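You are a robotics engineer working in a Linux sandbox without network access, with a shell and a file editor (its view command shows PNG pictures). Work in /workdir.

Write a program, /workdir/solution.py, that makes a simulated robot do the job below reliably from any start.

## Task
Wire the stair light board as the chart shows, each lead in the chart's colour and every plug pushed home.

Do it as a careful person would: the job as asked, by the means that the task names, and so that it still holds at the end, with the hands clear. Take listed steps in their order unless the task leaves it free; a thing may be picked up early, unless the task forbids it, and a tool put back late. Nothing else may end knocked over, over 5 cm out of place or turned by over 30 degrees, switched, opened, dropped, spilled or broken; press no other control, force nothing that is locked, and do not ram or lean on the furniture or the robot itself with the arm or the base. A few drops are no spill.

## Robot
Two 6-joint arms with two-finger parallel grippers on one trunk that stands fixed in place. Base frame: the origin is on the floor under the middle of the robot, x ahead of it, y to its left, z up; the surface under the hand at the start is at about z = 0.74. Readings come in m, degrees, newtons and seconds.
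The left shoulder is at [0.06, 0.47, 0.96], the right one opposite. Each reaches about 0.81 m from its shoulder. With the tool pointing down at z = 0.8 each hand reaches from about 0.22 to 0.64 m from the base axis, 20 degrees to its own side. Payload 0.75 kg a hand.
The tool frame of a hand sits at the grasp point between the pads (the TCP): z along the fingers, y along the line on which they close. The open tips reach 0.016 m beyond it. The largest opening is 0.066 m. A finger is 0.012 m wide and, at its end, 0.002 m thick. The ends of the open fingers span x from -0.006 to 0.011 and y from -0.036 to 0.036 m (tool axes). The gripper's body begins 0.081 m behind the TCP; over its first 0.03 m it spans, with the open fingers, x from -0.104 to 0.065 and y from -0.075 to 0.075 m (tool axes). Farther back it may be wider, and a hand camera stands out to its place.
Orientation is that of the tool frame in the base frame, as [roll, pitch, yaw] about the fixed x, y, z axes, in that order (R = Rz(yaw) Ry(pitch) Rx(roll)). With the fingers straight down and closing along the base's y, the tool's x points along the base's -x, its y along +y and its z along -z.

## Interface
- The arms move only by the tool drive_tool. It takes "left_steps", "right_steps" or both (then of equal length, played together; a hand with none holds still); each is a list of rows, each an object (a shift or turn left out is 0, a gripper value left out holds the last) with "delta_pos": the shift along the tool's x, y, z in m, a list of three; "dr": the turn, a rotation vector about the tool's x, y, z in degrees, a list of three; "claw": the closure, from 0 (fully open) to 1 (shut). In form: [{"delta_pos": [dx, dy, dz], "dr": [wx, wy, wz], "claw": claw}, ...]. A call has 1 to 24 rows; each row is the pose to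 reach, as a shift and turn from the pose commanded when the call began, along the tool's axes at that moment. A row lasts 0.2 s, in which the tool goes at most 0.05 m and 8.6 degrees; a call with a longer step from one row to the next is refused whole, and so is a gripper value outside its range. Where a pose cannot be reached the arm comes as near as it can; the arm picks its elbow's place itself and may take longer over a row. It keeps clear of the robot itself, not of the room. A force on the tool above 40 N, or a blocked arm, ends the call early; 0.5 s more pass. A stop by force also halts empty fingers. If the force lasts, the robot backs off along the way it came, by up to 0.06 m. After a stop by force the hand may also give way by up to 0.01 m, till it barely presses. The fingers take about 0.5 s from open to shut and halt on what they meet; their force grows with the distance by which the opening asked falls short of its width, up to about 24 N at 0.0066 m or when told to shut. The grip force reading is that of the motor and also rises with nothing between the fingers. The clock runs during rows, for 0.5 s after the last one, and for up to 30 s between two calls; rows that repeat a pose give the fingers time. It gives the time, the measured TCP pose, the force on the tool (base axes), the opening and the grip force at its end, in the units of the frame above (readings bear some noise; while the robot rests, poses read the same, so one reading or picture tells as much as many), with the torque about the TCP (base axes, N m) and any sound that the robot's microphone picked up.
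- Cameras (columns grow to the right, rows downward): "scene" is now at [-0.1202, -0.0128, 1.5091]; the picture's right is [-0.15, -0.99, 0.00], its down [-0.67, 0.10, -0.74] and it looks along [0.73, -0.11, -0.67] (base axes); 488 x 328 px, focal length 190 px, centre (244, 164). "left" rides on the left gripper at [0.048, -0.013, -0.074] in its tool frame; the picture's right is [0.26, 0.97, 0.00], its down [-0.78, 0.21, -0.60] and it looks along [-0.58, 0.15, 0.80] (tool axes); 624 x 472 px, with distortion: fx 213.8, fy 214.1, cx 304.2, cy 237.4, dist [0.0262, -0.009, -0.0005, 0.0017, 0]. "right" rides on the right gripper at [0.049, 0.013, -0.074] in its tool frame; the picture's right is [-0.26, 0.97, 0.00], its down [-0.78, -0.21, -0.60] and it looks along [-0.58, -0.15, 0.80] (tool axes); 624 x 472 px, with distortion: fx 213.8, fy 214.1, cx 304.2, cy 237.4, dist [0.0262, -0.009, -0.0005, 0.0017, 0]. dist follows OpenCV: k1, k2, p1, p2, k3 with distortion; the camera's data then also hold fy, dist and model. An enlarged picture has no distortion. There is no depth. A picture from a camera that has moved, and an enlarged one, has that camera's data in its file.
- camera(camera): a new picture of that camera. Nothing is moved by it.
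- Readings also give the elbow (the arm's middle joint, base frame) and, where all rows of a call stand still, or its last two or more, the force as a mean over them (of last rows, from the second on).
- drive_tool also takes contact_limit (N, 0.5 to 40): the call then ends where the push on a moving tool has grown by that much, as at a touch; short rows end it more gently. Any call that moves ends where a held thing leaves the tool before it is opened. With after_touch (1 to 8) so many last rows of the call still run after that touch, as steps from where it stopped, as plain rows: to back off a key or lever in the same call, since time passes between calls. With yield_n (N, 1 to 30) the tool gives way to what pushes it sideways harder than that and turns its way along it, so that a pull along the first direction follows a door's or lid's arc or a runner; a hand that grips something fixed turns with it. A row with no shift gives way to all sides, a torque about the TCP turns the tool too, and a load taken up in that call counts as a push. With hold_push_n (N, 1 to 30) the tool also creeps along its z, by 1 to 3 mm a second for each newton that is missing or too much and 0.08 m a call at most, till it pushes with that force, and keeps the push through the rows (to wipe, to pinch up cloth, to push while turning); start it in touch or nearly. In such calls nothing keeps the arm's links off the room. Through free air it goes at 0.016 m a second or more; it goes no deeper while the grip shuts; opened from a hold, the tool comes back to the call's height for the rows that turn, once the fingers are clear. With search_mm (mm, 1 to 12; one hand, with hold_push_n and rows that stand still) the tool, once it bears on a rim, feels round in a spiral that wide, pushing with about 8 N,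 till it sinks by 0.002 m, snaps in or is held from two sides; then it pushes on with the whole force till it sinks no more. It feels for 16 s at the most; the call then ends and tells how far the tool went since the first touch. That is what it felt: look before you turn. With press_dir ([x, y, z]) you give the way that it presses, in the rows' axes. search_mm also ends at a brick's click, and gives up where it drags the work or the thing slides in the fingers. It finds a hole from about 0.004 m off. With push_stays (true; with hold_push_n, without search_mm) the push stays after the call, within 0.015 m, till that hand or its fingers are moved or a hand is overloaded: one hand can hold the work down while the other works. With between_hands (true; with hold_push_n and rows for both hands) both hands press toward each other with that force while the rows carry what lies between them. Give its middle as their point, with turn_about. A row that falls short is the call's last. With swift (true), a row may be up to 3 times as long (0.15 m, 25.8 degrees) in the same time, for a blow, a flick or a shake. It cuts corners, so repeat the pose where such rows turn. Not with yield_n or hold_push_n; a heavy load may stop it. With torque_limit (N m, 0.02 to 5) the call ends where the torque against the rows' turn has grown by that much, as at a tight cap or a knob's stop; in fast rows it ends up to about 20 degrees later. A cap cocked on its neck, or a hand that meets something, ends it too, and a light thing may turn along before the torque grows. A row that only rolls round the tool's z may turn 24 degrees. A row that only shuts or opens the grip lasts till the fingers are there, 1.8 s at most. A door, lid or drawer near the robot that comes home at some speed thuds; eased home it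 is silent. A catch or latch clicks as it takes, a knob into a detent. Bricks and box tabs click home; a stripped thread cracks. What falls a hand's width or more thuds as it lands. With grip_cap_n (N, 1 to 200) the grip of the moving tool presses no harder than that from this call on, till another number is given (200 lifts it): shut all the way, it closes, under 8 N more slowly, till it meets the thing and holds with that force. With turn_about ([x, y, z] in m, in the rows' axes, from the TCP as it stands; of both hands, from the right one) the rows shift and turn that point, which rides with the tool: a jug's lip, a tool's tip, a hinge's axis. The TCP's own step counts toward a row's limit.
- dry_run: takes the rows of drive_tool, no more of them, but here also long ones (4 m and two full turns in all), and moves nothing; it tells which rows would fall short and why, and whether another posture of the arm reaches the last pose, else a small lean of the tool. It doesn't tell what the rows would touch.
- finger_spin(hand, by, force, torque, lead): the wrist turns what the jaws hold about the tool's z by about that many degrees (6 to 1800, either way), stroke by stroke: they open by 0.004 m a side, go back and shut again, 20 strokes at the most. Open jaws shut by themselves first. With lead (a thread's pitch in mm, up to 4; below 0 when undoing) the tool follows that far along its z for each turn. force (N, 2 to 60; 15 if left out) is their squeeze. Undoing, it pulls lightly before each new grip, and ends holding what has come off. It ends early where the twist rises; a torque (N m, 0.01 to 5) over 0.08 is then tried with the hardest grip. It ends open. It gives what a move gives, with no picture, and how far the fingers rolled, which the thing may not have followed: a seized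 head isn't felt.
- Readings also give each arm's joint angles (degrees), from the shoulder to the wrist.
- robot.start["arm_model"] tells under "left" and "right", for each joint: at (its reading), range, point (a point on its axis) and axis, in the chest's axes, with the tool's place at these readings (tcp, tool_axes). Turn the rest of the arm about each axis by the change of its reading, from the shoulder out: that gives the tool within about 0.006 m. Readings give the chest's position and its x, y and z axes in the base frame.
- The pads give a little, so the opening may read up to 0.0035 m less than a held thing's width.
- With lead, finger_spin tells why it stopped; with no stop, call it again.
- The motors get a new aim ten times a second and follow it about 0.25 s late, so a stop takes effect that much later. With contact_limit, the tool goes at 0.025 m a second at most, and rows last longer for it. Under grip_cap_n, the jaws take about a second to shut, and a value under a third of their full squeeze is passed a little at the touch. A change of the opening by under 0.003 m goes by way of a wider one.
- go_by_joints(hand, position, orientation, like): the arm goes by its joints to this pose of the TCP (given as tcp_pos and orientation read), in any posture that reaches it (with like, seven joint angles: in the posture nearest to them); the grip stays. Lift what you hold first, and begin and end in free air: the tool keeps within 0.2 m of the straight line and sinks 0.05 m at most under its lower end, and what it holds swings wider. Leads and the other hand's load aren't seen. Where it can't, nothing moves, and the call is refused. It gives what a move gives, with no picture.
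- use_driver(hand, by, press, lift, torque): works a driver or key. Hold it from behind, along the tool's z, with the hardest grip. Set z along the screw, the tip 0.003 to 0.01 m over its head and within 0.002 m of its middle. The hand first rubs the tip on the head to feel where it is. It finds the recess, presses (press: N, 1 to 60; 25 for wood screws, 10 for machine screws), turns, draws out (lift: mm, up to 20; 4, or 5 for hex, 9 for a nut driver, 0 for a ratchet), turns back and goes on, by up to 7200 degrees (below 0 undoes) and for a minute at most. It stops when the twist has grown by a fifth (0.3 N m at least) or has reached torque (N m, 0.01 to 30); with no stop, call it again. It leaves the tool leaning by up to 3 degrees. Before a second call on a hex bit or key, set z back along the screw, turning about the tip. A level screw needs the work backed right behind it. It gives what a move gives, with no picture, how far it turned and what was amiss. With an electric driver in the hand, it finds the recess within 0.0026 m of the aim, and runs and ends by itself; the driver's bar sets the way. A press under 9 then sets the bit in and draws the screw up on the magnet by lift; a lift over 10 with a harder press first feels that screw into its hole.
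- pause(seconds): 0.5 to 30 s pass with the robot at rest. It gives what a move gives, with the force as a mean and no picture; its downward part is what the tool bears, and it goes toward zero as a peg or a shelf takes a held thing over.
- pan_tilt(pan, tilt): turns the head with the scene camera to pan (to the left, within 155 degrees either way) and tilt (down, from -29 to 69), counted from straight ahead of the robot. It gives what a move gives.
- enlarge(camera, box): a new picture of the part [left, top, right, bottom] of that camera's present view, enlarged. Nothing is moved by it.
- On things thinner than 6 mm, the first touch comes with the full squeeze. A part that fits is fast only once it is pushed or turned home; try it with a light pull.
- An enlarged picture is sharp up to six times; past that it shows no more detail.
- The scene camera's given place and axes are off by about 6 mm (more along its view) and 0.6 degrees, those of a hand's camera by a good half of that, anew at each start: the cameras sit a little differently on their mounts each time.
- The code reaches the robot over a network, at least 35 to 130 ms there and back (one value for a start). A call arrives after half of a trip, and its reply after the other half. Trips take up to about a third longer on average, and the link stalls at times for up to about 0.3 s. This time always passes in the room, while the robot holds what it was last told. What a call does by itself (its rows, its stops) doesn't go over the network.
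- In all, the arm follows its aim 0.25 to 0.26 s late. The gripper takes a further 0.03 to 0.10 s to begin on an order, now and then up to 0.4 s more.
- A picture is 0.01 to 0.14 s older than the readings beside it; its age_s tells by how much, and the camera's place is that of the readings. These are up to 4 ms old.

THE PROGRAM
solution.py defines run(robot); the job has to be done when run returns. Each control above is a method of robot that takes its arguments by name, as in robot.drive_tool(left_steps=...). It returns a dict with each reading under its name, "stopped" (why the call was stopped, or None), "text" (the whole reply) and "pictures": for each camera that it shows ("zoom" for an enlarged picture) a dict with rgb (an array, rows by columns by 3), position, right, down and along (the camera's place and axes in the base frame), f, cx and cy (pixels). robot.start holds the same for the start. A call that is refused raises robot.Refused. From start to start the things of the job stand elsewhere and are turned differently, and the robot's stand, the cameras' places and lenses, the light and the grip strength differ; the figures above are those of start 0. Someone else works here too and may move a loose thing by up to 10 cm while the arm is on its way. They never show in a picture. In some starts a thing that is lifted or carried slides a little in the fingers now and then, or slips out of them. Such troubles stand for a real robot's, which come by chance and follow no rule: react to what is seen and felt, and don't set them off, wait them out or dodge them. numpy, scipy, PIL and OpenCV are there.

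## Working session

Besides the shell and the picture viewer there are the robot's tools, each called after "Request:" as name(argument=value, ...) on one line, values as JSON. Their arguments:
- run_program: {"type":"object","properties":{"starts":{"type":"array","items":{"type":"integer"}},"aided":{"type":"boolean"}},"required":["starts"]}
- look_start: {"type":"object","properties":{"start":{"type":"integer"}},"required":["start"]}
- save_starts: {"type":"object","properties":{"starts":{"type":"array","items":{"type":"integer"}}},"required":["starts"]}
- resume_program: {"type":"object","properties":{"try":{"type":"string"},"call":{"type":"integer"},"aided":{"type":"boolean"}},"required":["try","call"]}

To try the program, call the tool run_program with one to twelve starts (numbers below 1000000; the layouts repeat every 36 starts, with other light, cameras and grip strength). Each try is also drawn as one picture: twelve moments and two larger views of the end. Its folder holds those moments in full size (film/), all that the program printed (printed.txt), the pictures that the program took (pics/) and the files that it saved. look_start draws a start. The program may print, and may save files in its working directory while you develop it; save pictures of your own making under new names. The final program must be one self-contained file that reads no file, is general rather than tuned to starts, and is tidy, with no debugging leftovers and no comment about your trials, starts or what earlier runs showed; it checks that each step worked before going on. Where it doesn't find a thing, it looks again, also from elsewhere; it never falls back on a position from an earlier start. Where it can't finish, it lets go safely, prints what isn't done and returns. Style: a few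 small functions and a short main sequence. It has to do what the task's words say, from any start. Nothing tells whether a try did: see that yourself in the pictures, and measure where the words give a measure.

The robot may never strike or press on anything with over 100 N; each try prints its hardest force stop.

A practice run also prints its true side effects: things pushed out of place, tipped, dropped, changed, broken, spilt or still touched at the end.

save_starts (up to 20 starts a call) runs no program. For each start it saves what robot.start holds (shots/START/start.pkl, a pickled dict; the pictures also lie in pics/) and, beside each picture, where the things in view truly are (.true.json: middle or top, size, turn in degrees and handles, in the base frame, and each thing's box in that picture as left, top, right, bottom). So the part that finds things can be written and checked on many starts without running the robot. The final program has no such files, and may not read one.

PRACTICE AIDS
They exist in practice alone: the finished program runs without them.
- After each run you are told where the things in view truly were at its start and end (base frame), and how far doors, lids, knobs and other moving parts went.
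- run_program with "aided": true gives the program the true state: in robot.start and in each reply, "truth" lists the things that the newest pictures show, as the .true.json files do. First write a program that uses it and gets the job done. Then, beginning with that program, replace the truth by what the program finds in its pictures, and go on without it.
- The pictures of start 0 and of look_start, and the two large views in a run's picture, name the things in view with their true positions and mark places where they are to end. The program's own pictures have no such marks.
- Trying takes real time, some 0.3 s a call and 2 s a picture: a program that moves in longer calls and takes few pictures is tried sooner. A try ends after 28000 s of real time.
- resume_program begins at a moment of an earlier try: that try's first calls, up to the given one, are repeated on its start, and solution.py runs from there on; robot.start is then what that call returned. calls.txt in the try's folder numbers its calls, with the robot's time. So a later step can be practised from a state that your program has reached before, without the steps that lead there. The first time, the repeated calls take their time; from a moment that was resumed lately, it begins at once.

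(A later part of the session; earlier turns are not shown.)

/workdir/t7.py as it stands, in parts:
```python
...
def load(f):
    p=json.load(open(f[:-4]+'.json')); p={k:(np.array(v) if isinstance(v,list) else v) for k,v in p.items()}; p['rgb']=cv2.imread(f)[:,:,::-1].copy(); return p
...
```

Request:
run_program(starts=[0,7,8], aided=true)

```text
start 0: the program ran to its end; ended at 163 s after 115 calls; force stops 0; side effects: none; picture: runs/018_start0/film.png
truly, at the start (base frame, m): red lead middle [0.623, 0.182, 0.743]; red plug middle [0.541, 0.198, 0.746], turned -87.0 degrees; red plug middle [0.543, 0.156, 0.746], turned -87.0 degrees; red lead middle [0.519, -0.346, 0.743]; red plug middle [0.435, -0.339, 0.746], turned -80.0 degrees; red plug middle [0.442, -0.381, 0.746], turned -80.0 degrees; yellow lead middle [0.695, 0.272, 0.743]; yellow plug middle [0.612, 0.268, 0.746], turned -72.0 degrees; yellow plug middle [0.624, 0.228, 0.746], turned -72.0 degrees; yellow lead middle [0.651, -0.272, 0.743]; yellow plug middle [0.574, -0.303, 0.746], turned -53.0 degrees; yellow plug middle [0.599, -0.337, 0.746], turned -53.0 degrees; red lead middle [0.604, 0.344, 0.743]; blue plug middle [0.431, -0.414, 0.746], turned -93.0 degrees; blue plug middle [0.429, -0.456, 0.746], turned -93.0 degrees; wiring board middle [0.501, -0.07, 0.767], turned -86.0 degrees
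truly, at the end (base frame, m): red lead middle [0.623, 0.182, 0.743]; red plug middle [0.541, 0.198, 0.746], turned -87.0 degrees; red plug middle [0.543, 0.156, 0.746], turned -87.0 degrees; red lead middle [0.519, -0.346, 0.743]; red plug middle [0.435, -0.339, 0.746], turned -80.0 degrees; red plug middle [0.442, -0.381, 0.746], turned -80.0 degrees; yellow lead middle [0.695, 0.272, 0.743]; yellow plug middle [0.612, 0.268, 0.746], turned -72.0 degrees; yellow plug middle [0.624, 0.228, 0.746], turned -72.0 degrees; yellow lead middle [0.591, -0.055, 0.858]; yellow plug middle [0.598, -0.121, 0.789], turned -51.0 degrees; yellow plug middle [0.589, -0.005, 0.789], turned 18.0 degrees; red lead middle [0.604, 0.344, 0.743]; blue lead middle [0.511, -0.44, 0.743]; blue plug middle [0.431, -0.414, 0.746], turned -93.0 degrees; blue plug middle [0.429, -0.456, 0.746], turned -93.0 degrees
home: 2
0 troubles 115 calls 297 s

start 7: the program ran to its end; ended at 133 s after 93 calls; force stops 2, the hardest at 40 N; side effects: yellow lead b is still touched; picture: runs/018_start7/film.png
truly, at the start (base frame, m): red lead middle [0.609, 0.285, 0.743]; red plug middle [0.526, 0.295, 0.746], turned -82.0 degrees; red plug middle [0.531, 0.253, 0.746], turned -82.0 degrees; red lead middle [0.463, -0.357, 0.743]; red plug middle [0.392, -0.311, 0.746], turned -108.0 degrees; red plug middle [0.379, -0.351, 0.746], turned -108.0 degrees; yellow lead middle [0.657, 0.348, 0.743]; yellow plug middle [0.582, 0.376, 0.746], turned -102.0 degrees; yellow plug middle [0.573, 0.335, 0.746], turned -102.0 degrees; yellow lead middle [0.554, -0.224, 0.743]; yellow plug middle [0.471, -0.215, 0.746], turned -81.0 degrees; yellow plug middle [0.478, -0.257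, 0.746], turned -81.0 degrees; red lead middle [0.442, 0.524, 0.743]; red plug middle [0.365, 0.49, 0.746], turned -52.0 degrees; red plug middle [0.391, 0.457, 0.746], turned -52.0 degrees; blue lead middle [0.638, -0.429, 0.743]
truly, at the end (base frame, m): red lead middle [0.609, 0.285, 0.743]; red plug middle [0.526, 0.295, 0.746], turned -82.0 degrees; red plug middle [0.531, 0.253, 0.746], turned -82.0 degrees; red lead middle [0.463, -0.357, 0.743]; red plug middle [0.392, -0.311, 0.746], turned -108.0 degrees; red plug middle [0.379, -0.351, 0.746], turned -108.0 degrees; yellow lead middle [0.657, 0.348, 0.743]; yellow plug middle [0.582, 0.376, 0.746], turned -102.0 degrees; yellow plug middle [0.573, 0.335, 0.746], turned -102.0 degrees; yellow lead middle [0.584, 0.032, 0.806]; yellow plug middle [0.523, 0.123, 0.782], turned -130.0 degrees; yellow plug middle [0.552, -0.03, 0.79], turned -39.0 degrees; red lead middle [0.442, 0.524, 0.743]; red plug middle [0.365, 0.49, 0.746], turned -52.0 degrees; red plug middle [0.391, 0.457, 0.746], turned -52.0 degrees; wiring board middle [0.466, 0.036, 0.767], turned -94.0 degrees
   ~~~~~~~~~~^^^^^^^^^^^^^^^^^^^^^^^^^^^^^^^^^^^^^^^^^^^^^^^^^^^^^^^^^^^^^^^^^^^^^^^^^^^^^^^
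  File "solution.py", line 515, in drive
    raise Trouble(reply['stopped'] or f'the {self.hand} hand fell short of its aim')
<run_path>.Trouble: stopped in row 1 (right hand): the force on the tool passed its limit at 40 N (the readings are from after the stop); the commanded pose is now the measured one

1 troubles 93 calls 237 s

start 8: the program ran to its end; ended at 200 s after 151 calls; force stops 2, the hardest at 40 N; side effects: yellow lead a is still touched; picture: runs/018_start8/film.png
truly, at the start (base frame, m): red lead middle [0.673, 0.317, 0.743]; red plug middle [0.59, 0.328, 0.746], turned -83.0 degrees; red plug middle [0.595, 0.287, 0.746], turned -83.0 degrees; red lead middle [0.485, -0.229, 0.743]; red plug middle [0.402, -0.236, 0.746], turned -71.0 degrees; red plug middle [0.415, -0.275, 0.746], turned -71.0 degrees; yellow lead middle [0.543, 0.452, 0.743]; yellow plug middle [0.465, 0.423, 0.746], turned -55.0 degrees; yellow plug middle [0.489, 0.389, 0.746], turned -55.0 degrees; yellow lead middle [0.607, -0.215, 0.743]; yellow plug middle [0.548, -0.156, 0.746], turned -121.0 degrees; yellow plug middle [0.527, -0.192, 0.746], turned -121.0 degrees; red lead middle [0.678, 0.491, 0.743]; red plug middle [0.604, 0.53, 0.746], turned -103.0 degrees; red plug middle [0.595, 0.489, 0.746], turned -103.0 degrees; wiring board middle [0.522, 0.079, 0.767], turned -92.0 degrees
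truly, at the end (base frame, m): red lead middle [0.673, 0.317, 0.743]; red plug middle [0.59, 0.328, 0.746], turned -83.0 degrees; red plug middle [0.595, 0.287, 0.746], turned -83.0 degrees; red lead middle [0.485, -0.229, 0.743]; red plug middle [0.402, -0.236, 0.746], turned -71.0 degrees; red plug middle [0.415, -0.275, 0.746], turned -71.0 degrees; yellow lead middle [0.659, 0.094, 0.801]; yellow plug middle [0.613, 0.136, 0.789], turned -130.0 degrees; yellow plug middle [0.604, 0.015, 0.782], turned -71.0 degrees; red lead middle [0.678, 0.491, 0.743]; red plug middle [0.604, 0.53, 0.746], turned -103.0 degrees; red plug middle [0.595, 0.489, 0.746], turned -103.0 degrees; blue lead middle [0.579, -0.416, 0.743]; wiring board middle [0.521, 0.08, 0.767], turned -91.0 degrees; wiring chart middle [0.814, 0.025, 0.873], turned -92.0 degrees
    ~~~~~~~~~~^^^^^^^^^^^^^^^^^^^^^^^^^^^^^^^^^^^^^^^^^^^^^^^^^^^^^^^^^^^^^^^^^^^^^^^^^^^^^^^
  File "solution.py", line 515, in drive
    raise Trouble(reply['stopped'] or f'the {self.hand} hand fell short of its aim')
<run_path>.Trouble: stopped in row 1 (left hand): the force on the tool passed its limit at 40 N (the readings are from after the stop); the commanded pose is now the measured one

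2 troubles 151 calls 404 s
```

```bash
cd /workdir; cat > wall.py <<'E'
import pickle,glob,sys,numpy as np,time
for d in sorted(glob.glob('/workdir/runs/'+sys.argv[1]+'*')):
    W=np.array(pickle.load(open(d+'/wall.pkl','rb'))); L=pickle.load(open(d+'/log.pkl','rb')); dt=W[:,1]-W[:,0]; nm=np.array([l[0] for l in L])
    print(d[-12:],time.strftime('%H:%M:%S',time.gmtime(W[0,0])),time.strftime('%H:%M:%S',time.gmtime(W[-1,1])),{k:(int((nm==k).sum()),round(dt[nm==k].sum())) for k in set(nm.tolist())},'compute',round((W[1:,0]-W[:-1,1]).sum()),'sim',[l[2]['time_s'] for l in L if 'time_s' in l[2]][-1])
    A=[(1,len(l[1].get('left_steps',l[1].get('right_steps')))) for l in L if l[0]=='drive_tool']; print('  drive: const, per row',np.linalg.lstsq(np.array(A),dt[nm=='drive_tool'],rcond=None)[0])
E
python3 wall.py 018; for s in 0 7 8; do echo == $s; cut -c1-220 runs/018_start$s/notes.txt | grep -v '^  '; done
```

```text
s/018_start0 18:10:13 18:15:10 {'pan_tilt': (1, 1), 'drive_tool': (62, 173), 'camera': (1, 1), 'go_by_joints': (20, 43), 'enlarge': (31, 48)} compute 32 sim 162.8
  drive: const, per row [1.96946227 0.23019643]
s/018_start7 18:10:13 18:14:11 {'pan_tilt': (1, 1), 'drive_tool': (42, 120), 'camera': (1, 1), 'go_by_joints': (20, 45), 'enlarge': (29, 41)} compute 29 sim 133.4
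  drive: const, per row [2.11154889 0.2096805 ]
s/018_start8 18:10:14 18:16:58 {'pan_tilt': (1, 1), 'drive_tool': (94, 268), 'camera': (1, 1), 'go_by_joints': (19, 39), 'enlarge': (36, 54)} compute 41 sim 200.1
  drive: const, per row [2.27587913 0.19712136]
== 0
[40] calibrated 16 0.42641319163007285 [ 0.4994 -0.0725  0.7762] -85.87828214429051 {'left': (array([ 1.32,  0.55, -0.53, -2.59, -0.6 ,  3.24]), array([ 0.4, -0.2, -0.5])), 'right': (array([ 0.43,  0.02,  0.27, -2.2 ,  0
[44] snap 12 loose 0 standing 0 home t 55.2
[44] PLAN 5.0 right [ 0.575 -0.303  0.746] th90 g0 (0.3) -> upstairs 1 b55 sw15 (3.3) L[-7. -3.]
[47] locate [-1.3 -1.8 -1.1] [-0.8  -0.59 -0.01] 0.97 TRUE d[-3. -3. -1.] z0.746 tilt 90/89
[52] at grasp [-0.5 -1.7  0.5]
[53] gripped 0.0105 [10.  -0.  10.2] th 90 piv [7.5 0.3]
[57] held [ 7.8  0.2 10.8] th 90 piv [ 5.3 -0.3] [0.8] TRUE d[-0. -2. -1.] z0.810 tilt 37/35
[57] socket [ 0.5  0.4 -0.8] 1.0 tip [ 0.9  1.  12.2]
[59] set in [ 0.5  0.1 -1.5]
[66] vaulted 0.7
[67] held [ 4.6  0.2 12.6] th 55 piv [ 2.9 -0.5] [0.55, 0.3, 0.47, 0.37, 0.34, -0.03, 0.09, 0.37, 0.47, 0.37, 0.37] TRUE d[-1. -3. -1.] z0.798 tilt 2/1
[67] stood [ 0.4  1.  -3.8] 1.0
[68] push [ 0.2  0.6 27.9] 4.1 [-1.8, 0.8, 7.9] False
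[69] push [ 0.4  0.9 24. ] 8.0 [-5.4, -2.6, 9.6] False
[70] push [ 0.8  0.9 22.4] 9.5 [-7.4, -2.5, 13.3] False
[71] HEARD snap
[71] push [ 0.9  1.1 18.6] 13.3 [-6.6, -3.2, 11.4] True
[72] push [ 1.4  1.4 18. ] 13.9 [-8.3, -5.9, 14.0] True
[72] pushed True 13.9
[80] snap 11 loose 1 standing 1 home t 116.1
[80] LANDED (array([ 61.5, -60.1,   6. ]), np.float64(38.7), np.float64(42.0))
[80] PLAN 4.7 right [ 0.557 -0.126  0.782] th100 g0 (0.8) -> downstairs 1 b55 sw-15 (1.0)
[83] locate [-1.  -1.3  0.2] [-0.97 -0.26 -0.  ] 1.0 TRUE d[-2. -3.  0.] z0.782 tilt 90/90
[88] at grasp [-0.9  0.4  1.1]
[89] gripped 0.0108 [7.7 0.  9.6] th 100 piv [ 5.3 -0. ]
[92] held [ 7.9  0.2 11.6] th 99 piv [ 5.1 -2. ] [0.93] TRUE d[-1. -2.  1.] z0.802 tilt 46/45
[92] socket [0.3 0.6 0.4] 0.98 tip [ 0.3 -0.   7.5]
[95] set in [ 0.3 -0.  -0.6]
[96] set in [ 0.4  0.1 -0.8]
[97] set in [ 1.   0.6 -1.5]
[105] vaulted -0.3
[106] held [ 2.7  0.2 13.2] th 53 piv [ 1.8 -2.1] [0.57, 0.47, 0.49, 0.37, 0.47, 0.49, 0.29, 0.49, 0.49, 0.37, 0.47] TRUE d[-0. -2.  0.] z0.795 tilt 0/1
[106] stood [ 0.9  0.7 -7.2] 1.0
[107] push [ 0.3  0.3 23.3] 7.4 [-1.2, -4.1, 7.3] False
[108] push [ 0.7  0.1 21.9] 8.9 [-6.3, -6.2, 12.3] False
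[109] HEARD snap
[109] push [ 0.4  0.9 17.4] 13.4 [-5.2, -6.4, 12.2] True
[110] push [ 0.6  0.9 16.8] 14.0 [-6.8, -5.3, 13.4] True
[110] pushed True 14.0
== 7
[40] calibrated 17 0.24034998855469109 [0.4645 0.0374 0.7763] -93.94382886785063 {'left': (array([-0.13,  0.19, -0.13, -0.29,  0.97, -0.55]), array([-1.5,  3.4,  3.2])), 'right': (array([ 0.72,  0.4 , -0.62, -1.57,  0.71
[44] snap 12 loose 0 standing 0 home t 54.9
[44] PLAN 3.3 right [ 0.481 -0.254  0.746] th70 g0 (0.7) -> upstairs 1 b50 sw0 (2.1) L[-37.  28.]
[47] locate [-1.6 -0.1  0.3] [-0.99 -0.16 -0.01] 0.97 TRUE d[-1.  2.  0.] z0.746 tilt 90/90
[49] at grasp [-0.2 -1.   0.6]
[50] gripped 0.0108 [ 6.4  0.  12.8] th 70 piv [ 4.5 -0.8]
[54] held [ 6.7  0.9 13.8] th 69 piv [ 5.1 -1.6] [0.68, 0.6, 0.62, 0.6, 0.26, 0.39, 0.62, 0.12, 0.04, 0.47] TRUE d[-2.  2.  0.] z0.809 tilt 21/19
[54] socket [ 0.1  0.6 -0.7] 1.0 tip [-0.2 -0.4  8.8]
[56] set in [-0.3 -0.6 -1.6]
[61] vaulted 0.1
[62] held [ 4.7  0.7 15.5] th 49 piv [ 4.9 -2.3] [0.7, 0.33, 0.62, 0.39, 0.62, 0.62, 0.39, 0.62, 0.62, 0.09, 0.62] TRUE d[-0.  3. -1.] z0.798 tilt 1/1
[62] stood [ 1.2  1.  -4.6] 1.0
[63] push [ 0.5  0.6 29.1] 4.8 [-2.1, -3.2, 6.1] False
[64] push [ 0.9  0.6 25.6] 8.3 [-5.5, -3.6, 8.1] False
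[65] push [ 0.9  0.7 23.7] 10.3 [-5.0, -4.6, 13.1] False
[66] HEARD snap
[66] push [ 0.8  0.8 19.7] 14.2 [-6.2, -6.4, 14.2] True
[67] push [ 0.9  0.9 19.7] 14.3 [-10.0, -8.2, 17.5] True
[67] pushed True 14.3
[74] snap 11 loose 1 standing 1 home t 108.5
[74] LANDED (array([28.6, 51.3,  6. ]), np.float64(153.8), np.float64(23.0))
[74] PLAN NONE
[74] LAY AGAIN 2.2 right [ 0.552 -0.027  0.791] th40 g90 (0.2) -> upstairs 1 b40 sw0 (2.0) L[-37.  28.]
[77] locate [0.2 0.4 0. ] [-0.02 -0.02 -1.  ] 0.94 TRUE d[-2.  2. -0.] z0.789 tilt 1/2
[79] at grasp [ 0.7 -0.4 -0.1]
[80] gripped 0.0109 [ 5.1  0.  14.4] th 40 piv [ 4.7 -0.5]
[89] STOPPED stopped in row 1 (right hand): the force on the tool passed its limit at 40 N (the readings are from after the stop); the commanded pose is now the measured one
[89] TROUBLE stopped in row 1 (right hand): the force on the tool passed its limit at 40 N (the readings are from after the stop); the commanded pose is now the measured one
[93] STOPPED stopped in row 1 (right hand): the force on the tool passed its limit at 40 N (the readings are from after the stop); the commanded pose is now the measured one
[93] CRASH Traceback (most recent call last):
<run_path>.Trouble: stopped in row 1 (right hand): the force on the tool passed its limit at 40 N (the readings are from after the stop); the commanded pose is now the measured one

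== 8
[38] calibrated 16 0.7410998610861597 [0.5227 0.0771 0.7762] -91.71467635923896 {'left': (array([ 0.75,  0.41, -0.51, -1.35, -0.14, -0.66]), array([-1.6,  1.5,  2.9])), 'right': (array([-1.03,  0.59, -0.79,  1.58,  1.59,
[42] snap 12 loose 0 standing 0 home t 51.5
[42] PLAN 4.1 left [0.47  0.425 0.746] th60 g0 (0.7) -> downstairs 1 b45 sw-15 (3.2) L[ 2. -6.]
[45] locate [-0.6 -1.5  0.2] [-0.82 -0.57  0.01] 0.96 TRUE d[ 2. -1.  0.] z0.746 tilt 90/91
[47] at grasp [ 0.1  0.3 -0.1]
[48] gripped 0.0109 [ 4.8 -0.  15.3] th 60 piv [ 4.4 -3.1]
[53] held [ 5.4  0.1 16.1] th 60 piv [ 5.2 -3.4] [0.68, 0.6, 0.32, 0.49, 0.6, 0.49, 0.47, 0.6, 0.12, 0.52] TRUE d[ 0. -2.  0.] z0.812 tilt 15/16
[53] socket [ 0.1 -0.4 -0.5] 1.0 tip [ 0.5  1.6 10.7]
[55] set in [ 1.4 -1.4  0.2]
[56] set in [ 1.5 -1.7 -0. ]
[57] set in [ 1.6 -1.9 -0. ]
[62] vaulted 0.3
[63] held [ 0.   0.2 13.5] th 43 piv [ 0.5 -3.8] [0.4, 0.33, 0.32, 0.24, 0.34, 0.34, -0.03, 0.37, 0.32, 0.22, 0.37] TRUE d[-0. -2.  0.] z0.802 tilt 3/2
[63] stood [ 1.2 -1.2 -0.1] 2.0
[64] push [ 0.8 -0.5 29.2] 0.3 [-5.7, 2.2, 7.3] False
[65] push [ 1.8 -1.5 29.1] 0.4 [-9.6, 4.3, 12.0] False
[66] push [ 2.6 -1.9 29. ] 0.5 [-6.6, 2.7, 13.8] False
[67] held [ 0.3  0.2 13.7] th 42 piv [ 0.9 -3.8] [0.47, 0.39, 0.27, 0.29, -0.06, 0.09, 0.29, 0.39, 0.27, 0.29] TRUE d[ 0. -2. -0.] z0.802 tilt 1/2
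[67] pushed False 0.8
[73] held [ 0.4  0.2 13.6] th 43 piv [ 0.8 -3.7] [0.45, 0.37, 0.27, 0.27, -0.03, 0.34, 0.27, 0.37, 0.32, 0.24] TRUE d[-0. -2.  0.] z0.812 tilt 2/1
[73] socket [-0.2 -0.1 -0. ] 1.0 tip [-2.5 -0.6  9.7]
[77] set in [-0.1  0.5 -0.6]
[78] set in [ 0.2  0.2 -1. ]
[79] set in [ 1.1 -0.4 -3.4]
[79] stood [ 1.1 -0.3 -3.4] 2.0
[80] push [ 0.8  0.4 22.6] 7.2 [-7.8, 3.6, 5.5] False
[81] push [ 1.1 -0.4 21.1] 8.7 [-9.8, 4.5, 10.1] False
[82] push [ 1.7 -0.9 20.6] 9.2 [-10.5, 4.1, 11.2] False
[83] push [ 2.4 -1.5 20.4] 9.5 [-8.4, 5.5, 14.6] False
[84] push [ 2.9 -2.  20.1] 9.7 [-1.0, 1.6, 14.5] False
[85] push [ 2.9 -2.  20. ] 9.8 [2.6, -0.3, 14.5] False
[86] push [ 2.5 -1.7 19.4] 10.4 [-4.6, 1.9, 17.3] False
[87] push [ 2.3 -1.7 19.4] 10.4 [2.4, -0.8, 18.6] False
[88] push [ 2.1 -1.5 18.9] 10.9 [0.8, 0.0, 19.6] False
[89] HEARD snap
[89] push [ 0.7  0.2 13.7] 16.1 [-2.9, 1.6, 21.0] True
[90] push [ 0.8  0.2 13.6] 16.2 [-3.5, 2.3, 23.5] True
[90] pushed True 16.2
[97] snap 11 loose 1 standing 1 home t 131.0
[97] LANDED (array([ 33.2, -24.6,   6. ]), np.float64(105.8), np.float64(26.0))
[97] PLAN 7.6 left [0.55  0.05  0.782] th100 g16 (3.3) -> upstairs 1 b55 sw15 (1.4)
[100] locate [-2.   0.3 -0.1] [-1.   -0.06 -0.01] 0.99 TRUE d[-0. -2.  0.] z0.782 tilt 90/89
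[105] at grasp [1.1 2.6 1.1]
[106] gripped 0.0106 [ 7.1 -0.  12.9] th 100 piv [ 4.2 -3.2]
[109] held [ 7.5  0.5 12.6] th 98 piv [ 4.7 -2.8] [0.8] TRUE d[ 1. -2. -1.] z0.803 tilt 42/43
[109] socket [-0.9 -0.  -0.6] 0.98 tip [-0.7 -0.9  6.3]
[114] set in [ 0.6  0.3 -1.6]
[122] vaulted 1.0
[123] held [ 0.7  0.5 10.9] th 46 piv [-1.  -1.5] [0.03, 0.03, -0.06, -0.06, -0.06, -0.08, 0.15, 0.37, 0.34, 0.32, 0.37] TRUE d[ 2. -2. -2.] z0.798 tilt 3/9
[123] TROUBLE the yellow plug was not made out between the fingers
[127] PUT DOWN NONE
[134] snap 11 loose 1 standing 1 home t 178.6
[134] LANDED (array([ 92.6, -60.1,   6. ]), np.float64(118.0), np.float64(11.0))
[134] PLAN NONE
[134] LAY AGAIN 3.6 left [0.616 0.132 0.791] th40 g90 (0.2) -> downstairs 1 b40 sw-15 (3.4) L[ 2. -6.]
[137] locate [ 0.1 -0.1 -0.3] [-0.02  0.01 -1.  ] 0.97 TRUE d[ 0. -2. -0.] z0.789 tilt 0/1
[140] at grasp [-0.5  0.9  0.2]
[141] gripped 0.0104 [ 6.4 -0.  14.1] th 40 piv [5.3 0.7]
[147] STOPPED stopped in row 2 (left hand): the force on the tool passed its limit at 40 N (the readings are from after the stop); the commanded pose is now the measured one
[147] TROUBLE stopped in row 2 (left hand): the force on the tool passed its limit at 40 N (the readings are from after the stop); the commanded pose is now the measured one
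[151] STOPPED stopped in row 1 (left hand): the force on the tool passed its limit at 40 N (the readings are from after the stop); the commanded pose is now the measured one
[151] CRASH Traceback (most recent call last):
<run_path>.Trouble: stopped in row 1 (left hand): the force on the tool passed its limit at 40 N (the readings are from after the stop); the commanded pose is now the measured one
```

```bash
cd /workdir; ls; wc -l src/*; cat src/a_head.py src/b_vision.py
```

```text
build.py
cal_res.pkl
dev.py
heldset.py
mont.py
old
pics
runs
shots
show.py
solution.py
src
start0
sub.py
t1.py
t10.py
t11.py
t12.py
t13.py
t14.py
t15.py
t16.py
t17.py
t2.py
t3.py
t4.py
t5.py
t6.py
t7.py
t8.py
t9.py
tools_sheet.py
v
wall.py
  161 src/a_head.py
  245 src/b_vision.py
  232 src/c_arm.py
  171 src/d_scene.py
  198 src/e_plan.py
  293 src/f_work.py
  121 src/g_main.py
    1 src/x_lim.py
   64 src/z_dev.py
 1486 total
"""Wire the stair light board as its chart shows.

The hands and cameras are first calibrated on the board's sockets. Then each plug is picked up,
tipped in the fingers until it can stand upright under a slanting hand, lined up with its socket
by the hand's camera and pushed home.
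"""
import itertools
from typing import NamedTuple

import cv2
import numpy as np
from scipy.optimize import least_squares
from scipy.spatial.transform import Rotation

UP = np.array([0.0, 0.0, 1.0])
HANDS = ('left', 'right')
TABLE_Z, BOARD_Z = 0.74, 0.776

# The board in its own frame: x to its right, y to its back, z up from the middle of its face.
BOARD_HALF = np.array([0.18, 0.12])
DISC_RADIUS = 0.0086
SOCKETS = {name: np.array([u, v, 0]) / 1000 for name, (u, v) in {
    'downstairs 1': (-58, 92), 'upstairs 1': (58, 92),
    'downstairs 2': (-58, 44), 'upstairs 2': (58, 44),
    'downstairs COM': (-130, 22), 'upstairs COM': (130, 22),
    'fuse OUT': (-150, -45), 'lamp L': (150, -45),
    'fuse IN': (-95, -88), 'lamp N': (95, -88),
    'supply L': (-22, -88), 'supply N': (22, -88)}.items()}
SOCKET_POINTS = np.array(list(SOCKETS.values()))

# A plug: a round body with the pin at its front and the cable at its back.
RADIUS, BODY, PIN = 0.006, 0.030, 0.014
BODY_PROFILE = ((0.015, 0.0049), (0.014, 0.006), (-0.0141, 0.006), (-0.015, 0.0051))


class Trouble(Exception):
    """A step did not work."""


# ---------------------------------------------------------------- geometry

def unit(v):
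    return v / np.linalg.norm(v, axis=-1, keepdims=True)


def turn(vector):
    return Rotation.from_rotvec(vector).as_matrix()


def turn_of(matrix):
    return Rotation.from_matrix(matrix).as_rotvec()


def about(axis, angle):
    c, s = np.cos(angle), np.sin(angle)
    i, j = (axis + 1) % 3, (axis + 2) % 3
    matrix = np.eye(3)
    matrix[i, i], matrix[i, j], matrix[j, i], matrix[j, j] = c, -s, s, c
    return matrix


def frame(position, axes):
    pose = np.eye(4)
    pose[:3, :3], pose[:3, 3] = axes, position
    return pose


def nudge(six):
    return frame(six[:3], turn(six[3:]))


def apply(pose, points):
    return points @ pose[:3, :3].T + pose[:3, 3]


def shifted(pose, shift):
    return frame(pose[:3, 3] + shift, pose[:3, :3])


def level(azimuth):
    return np.array([np.cos(azimuth), np.sin(azimuth), 0.0])


def azimuth_of(vector):
    return np.arctan2(vector[1], vector[0])


def wrapped(angle):
    return (angle + np.pi) % (2 * np.pi) - np.pi


def angle_between(a, b):
    return np.arccos(np.clip(unit(a) @ unit(b), -1, 1))


def square_to(direction):
    """Two unit vectors at right angles to the direction and to each other."""
    first = unit(np.cross(direction, np.eye(3)[np.argmin(np.abs(direction))]))
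    return np.array([first, np.cross(direction, first)])


inv = np.linalg.inv
norm = np.linalg.norm


# ---------------------------------------------------------------- kinematics

SHOULDER = np.array([0.06, -0.47, 0.96])
UPPER_ARM, UPPER_BEND, FOREARM, HAND_LENGTH = 0.30594, np.radians(11.31), 0.3, 0.1998
JOINT_LOW = np.radians([-170, -100, 20, -170, -100, -174])
JOINT_HIGH = np.radians([170, 68, 170, 170, 122, 174])
TOOL_AXES = about(1, np.pi / 2)
MIRROR = {'right': np.diag([1.0, 1, 1, 1]), 'left': np.diag([1.0, -1, 1, 1])}


def forward(hand, q):
    """The tool's pose at these joint angles."""
    fore = about(2, q[0]) @ about(1, q[1] + q[2] - np.pi / 2)
    elbow = SHOULDER + UPPER_ARM * about(2, q[0]) @ about(1, q[1] + UPPER_BEND)[:, 2]
    axes = fore @ about(0, q[3]) @ about(1, q[4]) @ about(0, q[5]) @ TOOL_AXES
    pose = frame(elbow + FOREARM * fore[:, 0] + HAND_LENGTH * axes[:, 2], axes)
    return MIRROR[hand] @ pose @ MIRROR[hand]


def inverse(hand, pose):
    """The joint angles for this pose, the elbow up; beyond reach, those of the straight arm."""
    pose = MIRROR[hand] @ pose @ MIRROR[hand]
    wrist = pose[:3, 3] - HAND_LENGTH * pose[:3, 2] - SHOULDER
    span = np.clip(norm(wrist), 0.05, UPPER_ARM + FOREARM - 1e-6)
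    pan, dip = np.arctan2(wrist[1], wrist[0]), np.arctan2(norm(wrist[:2]), wrist[2])
    upper = dip - np.arccos((span ** 2 + UPPER_ARM ** 2 - FOREARM ** 2) / (2 * span * UPPER_ARM))
    fore = dip + np.arccos((span ** 2 + FOREARM ** 2 - UPPER_ARM ** 2) / (2 * span * FOREARM))
    w = (about(2, pan) @ about(1, fore - np.pi / 2)).T @ pose[:3, :3] @ TOOL_AXES.T
    roll = np.arctan2(np.copysign(1, -w[2, 0]) * w[1, 0], abs(w[2, 0]))
    w = about(0, -roll) @ w
    return np.array([pan, upper - UPPER_BEND, fore - upper + UPPER_BEND,
                     roll, np.arctan2(-w[2, 0], w[0, 0]), np.arctan2(-w[1, 2], w[1, 1])])


def leeway(q):
    """How far, in degrees, the joints are from their limits and from the straight elbow."""
    return np.degrees(min((q - JOINT_LOW).min(), (JOINT_HIGH - q).min()))


def joint_step(hand, q, now, axes, point, place, weight=0.08):
    """The change of the joints that brings a point of the tool to a place and the tool to these axes."""
    def gap(pose, to_axes, to_place):
        return np.r_[to_place - apply(pose, point), weight * turn_of(to_axes @ pose[:3, :3].T)]

    here = forward(hand, q)
    nearby = [forward(hand, q + 1e-5 * change) for change in np.eye(6)]
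    slopes = np.array([gap(here, pose[:3, :3], apply(pose, point)) for pose in nearby]) / 1e-5
    return np.linalg.solve(slopes @ slopes.T + 4e-5 * np.eye(6), slopes @ gap(now, axes, place))


def joints_near(hand, q, axes, point, place):
    """Joint angles near to q that put a point of the tool at a place, with about these axes."""
    for _ in range(12):
        change = joint_step(hand, q, forward(hand, q), axes, point, place, weight=0.03)
        q = np.clip(q + change / max(1, norm(change) / 0.25), JOINT_LOW, JOINT_HIGH)
    return q

# ---------------------------------------------------------------- pictures

class View:
    """A picture without distortion and the pose of the camera that took it."""

    def __init__(self, picture, pose):
        self.rgb, self.pose = picture['rgb'], pose
        self.f, self.centre = picture['f'], np.array([picture['cx'], picture['cy']]) - 0.5

    def project(self, points, pose=None):
        local = apply(inv(self.pose if pose is None else pose), points)
        return self.f * local[..., :2] / np.maximum(local[..., 2:], 1e-4) + self.centre

    def ray(self, pixels):
        flat = (pixels - self.centre) / self.f
        return np.concatenate([flat, np.ones_like(flat[..., :1])], -1) @ self.pose[:3, :3].T

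    def on_level(self, pixels, z):
        ray = self.ray(pixels)
        return self.pose[:3, 3] + ray * (z - self.pose[2, 3]) / ray[..., 2:]

    def pixel_size(self, point):
        return apply(inv(self.pose), point)[2] / self.f

    def shows(self, pixels):
        return np.all((pixels > 1) & (pixels < np.array(self.rgb.shape[1::-1]) - 2), axis=-1)

    def sample(self, pixels, image=None):
        pixels = np.clip(pixels, -9, 9999).astype(np.float32)
        return cv2.remap(self.rgb if image is None else image, pixels, None, cv2.INTER_LINEAR)

    def flatten(self, plane, half, step):
        """The picture laid onto the x-y plane of a frame, and the place of each pixel in it."""
        x, y = np.meshgrid(np.arange(-half[0], half[0], step), np.arange(-half[1], half[1], step))
        places = np.dstack([x, y, np.zeros_like(x)])
        return self.sample(self.project(apply(plane, places))), places


def camera_pose(picture):
    axes = np.array([picture['right'], picture['down'], picture['along']]).T
    return frame(picture['position'], turn(turn_of(axes)))


def disc(diameter):
    size = max(1, int(diameter) | 1)
    return cv2.getStructuringElement(cv2.MORPH_ELLIPSE, (size, size))


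def colour_mask(rgb, colour):
    r, g, b = np.moveaxis(rgb.astype(np.float32), -1, 0)
    if colour == 'red':
        mask = (r > 1.5 * np.maximum(g, b) + 15) & (g < 1.6 * b + 20)
    elif colour == 'yellow':
        mask = (np.minimum(r, g) > 1.55 * b + 15) & (g > 0.6 * r) & (r > 0.85 * g)
    else:
        mask = (b > 1.3 * g + 6) & (b > 1.6 * r + 25)
    return mask.astype(np.uint8)


def colour_strength(rgb, colour):
    weights = {'red': (1, -0.5, -0.5), 'yellow': (0.5, 0.5, -1), 'blue': (-1, 0, 1)}[colour]
    return rgb.astype(np.float32) @ np.array(weights, np.float32)


def find_edges(view, image, pixels, normals, reach, inside=None):
    """Where the image falls off most steeply along each normal, and how steeply."""
    steps = np.arange(-reach - 2, reach + 2.01, 0.5)
    line = pixels[:, None] + steps[None, :, None] * normals[:, None]
    profile = view.sample(line, image)
    fall = cv2.GaussianBlur(profile[:, :-2] - profile[:, 2:], (5, 1), 1.0)
    score = fall * np.exp(-0.5 * (steps[1:-1] / (reach + 1)) ** 2)
    if inside is not None:
        score = score * (view.sample(line - 2.5 * normals[:, None], inside)[:, 1:-1] > 0.5)
    best = 1 + np.argmax(score[:, 1:-1], axis=1)
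    rows = np.arange(len(best))
    a, b, c = fall[rows, best - 1], fall[rows, best], fall[rows, best + 1]
    offset = steps[best + 1] + 0.5 * np.clip(0.5 * (a - c) / np.minimum(a - 2 * b + c, -1e-3), -1, 1)
    found = pixels + offset[:, None] * normals
    return found, np.where(view.shows(found) & (score[rows, best] > 0), b, 0)


# ---------------------------------------------------------------- finding the board

def dark_discs(view, plane, half, step=0.0007):
    """The middles, in the plane's frame, of dark round spots about the size of a socket."""
    flat, places = view.flatten(plane, half, step)
    grey = flat.max(axis=2)
    white = cv2.morphologyEx(grey, cv2.MORPH_CLOSE, np.ones((int(0.03 / step),) * 2))
    dark = ((grey < 0.6 * white) & (white > 70)).astype(np.uint8)
    dark = cv2.morphologyEx(dark, cv2.MORPH_OPEN, disc(0.003 / step))
    spots = []
    for outline in cv2.findContours(dark, cv2.RETR_EXTERNAL, cv2.CHAIN_APPROX_NONE)[0]:
        area = cv2.contourArea(outline)
        if 0.55 < area * step ** 2 / (np.pi * DISC_RADIUS ** 2) < 1.6:
            middle, (short, long), _ = cv2.fitEllipse(outline)
            if short > 0.68 * long and abs(area / (np.pi / 4 * short * long) - 1) < 0.035:
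                spots.append(places[0, 0] + step * np.array([*middle, 0]))
    return np.array(spots).reshape(-1, 3)


def vivid(rgb):
    return (np.ptp(rgb, axis=-1) > 0.42 * rgb.max(axis=-1)).astype(np.uint8)


def coloured_dots(view, plane, half, step=0.0007):
    """The middles, in the plane's frame, of the dots with which the chart draws its plugs."""
    flat, places = view.flatten(plane, half, step)
    depth = step * cv2.distanceTransform(vivid(flat), cv2.DIST_L2, 5)
    peaks = (depth > 0.0052) & (depth > cv2.dilate(depth, disc(0.016 / step)) - 0.001)
    count, labels, _, middles = cv2.connectedComponentsWithStats(peaks.astype(np.uint8))
    return np.array([places[0, 0] + step * np.array([*middles[n], 0]) for n in range(1, count)
                     if depth[labels == n].max() < 0.0105]).reshape(-1, 3)


def match_sockets(spots, yaws, farthest):
    """The turn and shift of the socket pattern that fits the spots best."""
    best, most = np.eye(4), 0
    for yaw in np.radians(yaws):
        pattern = SOCKET_POINTS @ about(2, yaw).T
        shifts = (spots[:, None] - pattern).reshape(-1, 3)
        gaps = norm(spots[None, :, None] - pattern[None, None] - shifts[:, None, None], axis=-1)
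        scores = np.exp(-(gaps.min(axis=2) / 0.012) ** 2).sum(axis=1) - norm(shifts, axis=1)
        scores[norm(shifts, axis=1) > farthest] = 0
        if scores.size and scores.max() > most:
            best, most = frame(shifts[scores.argmax()], about(2, yaw)), scores.max()
    return best


def sight_sockets(view, plane, find_spots, farthest, yaws=(-5, 0, 5)):
    """The pose of the socket pattern as this picture shows it, the sockets seen and their pixels; or None."""
    plane = plane @ match_sockets(find_spots(view, plane, BOARD_HALF + farthest), yaws, farthest)
    for gate in (0.018, 0.008, 0.003):
        spots = find_spots(view, plane, BOARD_HALF + 0.01, 0.0005)
        gaps = norm(spots[:, None] - SOCKET_POINTS, axis=-1)
        near = gaps.min(axis=1) < gate
        if near.sum() < 5:
            return None
        points = SOCKET_POINTS[gaps.argmin(axis=1)[near]]
        pixels = view.project(apply(plane, spots[near]))

        def misfit(six):
            return np.r_[(view.project(apply(plane @ nudge(six), points)) - pixels).ravel(), six[3:]]

        fit = least_squares(misfit, np.zeros(6), loss='soft_l1')
        plane = plane @ nudge(fit.x)
    return (plane, points, pixels) if np.abs(fit.fun).max() < 1.5 else None


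# ---------------------------------------------------------------- finding plugs

class Plug(NamedTuple):
    """The middle of a plug's body and the way that its pin points."""
    middle: np.ndarray
    way: np.ndarray

    @property
    def tip(self):
        return self.middle + (BODY / 2 + PIN) * self.way

    def moved(self, pose):
        return Plug(apply(pose, self.middle), pose[:3, :3] @ self.way)

    def changed(self, five):
        return Plug(self.middle + five[:3], unit(self.way + five[3:] @ square_to(self.way)))


def stands(plug):
    return plug.way[2] < -0.93


def silhouette(view, plug):
    """Points on the outline of a plug, from its middle, and their outward normals in the picture."""
    side = unit(np.cross(plug.way, view.pose[:3, 3] - plug.middle))
    angles = np.linspace(0, 2 * np.pi, 60, endpoint=False)
    ring = np.outer(np.cos(angles), side) + np.outer(np.sin(angles), np.cross(plug.way, side))
    corners = np.concatenate([along * plug.way + radius * ring for along, radius in BODY_PROFILE])
    hull = cv2.convexHull(view.project(plug.middle + corners).astype(np.float32), returnPoints=False)[:, 0]
    corners = corners[np.r_[hull, hull[0]]]
    sides = np.diff(view.project(plug.middle + corners), axis=0)
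    lengths = norm(sides, axis=1) * np.where(np.abs(np.diff(corners @ plug.way)) > BODY / 2, 0.4, 1)
    stations = np.interp((np.arange(100) + 0.5) / 100 * lengths.sum(), np.r_[0, np.cumsum(lengths)],
                         np.arange(len(corners)))
    index = stations.astype(int)
    points = corners[index] + (stations - index)[:, None] * np.diff(corners, axis=0)[index]
    bare = np.abs(points @ side) > np.where(points @ plug.way > 0, 0.0024, 0.0042)
    points, tangents = points[bare], sides[index[bare]]
    for sign in (-1, 1):
        sleeve = np.linspace(-0.0185 * plug.way + sign * 0.0035 * side, -0.0245 * plug.way + sign * 0.00265 * side, 8)
        points = np.r_[points, sleeve]
        tangents = np.r_[tangents, np.gradient(view.project(plug.middle + sleeve), axis=0)]
    normals = unit(tangents)[:, ::-1] * [1, -1]
    outward = view.project(plug.middle + points) - view.project(plug.middle)
    return points, normals * np.sign(np.sum(normals * outward, axis=1))[:, None]


def fit_outline(view, image, inside, outline, guess, prior, slack):
    """Fit a round thing's outline to where the image falls off; also gives the share of it that fits."""
    thing = guess
    for reach in slack * np.array([1, 0.7, 0.4, 0.2, 0.1, 0.05]) / view.pixel_size(guess.middle):
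        points, normals = outline(thing)
        found, fall = find_edges(view, image, view.project(thing.middle + points), normals, max(1.5, reach), inside)

        def misfit(five):
            new = thing.changed(five)
            moved = new.middle + points + np.cross(np.cross(thing.way, new.way), points)
            gaps = np.sum((view.project(moved) - found) * normals, axis=1)[fall > 3] / max(0.4, 0.2 * reach)
            return np.r_[np.sign(gaps) * np.sqrt(np.log1p(gaps ** 2)), prior(new), five * [30, 30, 30, 1, 1]]

        fit = least_squares(misfit, np.zeros(5), x_scale=[1e-3, 1e-3, 1e-3, 0.05, 0.05], max_nfev=12)
        thing = thing.changed(fit.x)
    return thing, np.sum(np.abs(fit.fun[:np.sum(fall > 3)]) < 1.4) / max(len(points), 40)


def fit_plug(view, colour, guess, prior, tool=None):
    """Fit a plug to the picture; with the tool's pose, allow for what the fingers hide and shade."""
    def outline(plug):
        points, normals = silhouette(view, plug)
        if tool is None:
            return points - 0.45 * view.pixel_size(plug.middle) * normals @ view.pose[:3, :2].T, normals
        local, eye = apply(inv(tool), plug.middle + points), apply(inv(tool), view.pose[:3, 3])
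        x, y, z = np.linspace(local, (local + eye) / 2, 20).T
        hidden = np.any((np.abs(y) > 0.0045) & (z < 0.018) & (np.abs(x - 0.0025) < 0.0123 - 0.13 * z), axis=1)
        return points[~hidden], normals[~hidden]

    image = colour_strength(view.rgb, colour)
    if tool is not None:
        image *= 180 / (view.rgb.max(axis=2) + np.float32(30))
    return fit_outline(view, image, colour_mask(view.rgb, colour).astype(np.float32), outline, guess, prior, 0.004)


def fit_socket(view, guess, slack=0.005):
    """The middle of the socket's dark disc near the guess, and the share of its rim that was seen."""
    ring = DISC_RADIUS * np.array([level(angle) for angle in np.linspace(0, 2 * np.pi, 60, endpoint=False)])

    def outline(socket):
        pixels = view.project(socket.middle + ring)
        normals = unit(np.roll(pixels, 1, axis=0) - np.roll(pixels, -1, axis=0))[:, ::-1] * [1, -1]
        return ring, normals * np.sign(np.sum(normals * (pixels - pixels.mean(axis=0)), axis=1))[:, None]

    grey = view.rgb.max(axis=2).astype(np.float32)
    white = np.percentile(view.sample(view.project(guess + 2 * ring)[None], grey), 70)
    socket, share = fit_outline(view, -np.minimum(grey, white), (grey < 0.5 * white).astype(np.float32), outline,
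                                Plug(guess, UP), lambda s: [(s.middle[2] - guess[2]) / 0.0005, *s.way[:2] * 500], slack)
    return socket.middle, share
```

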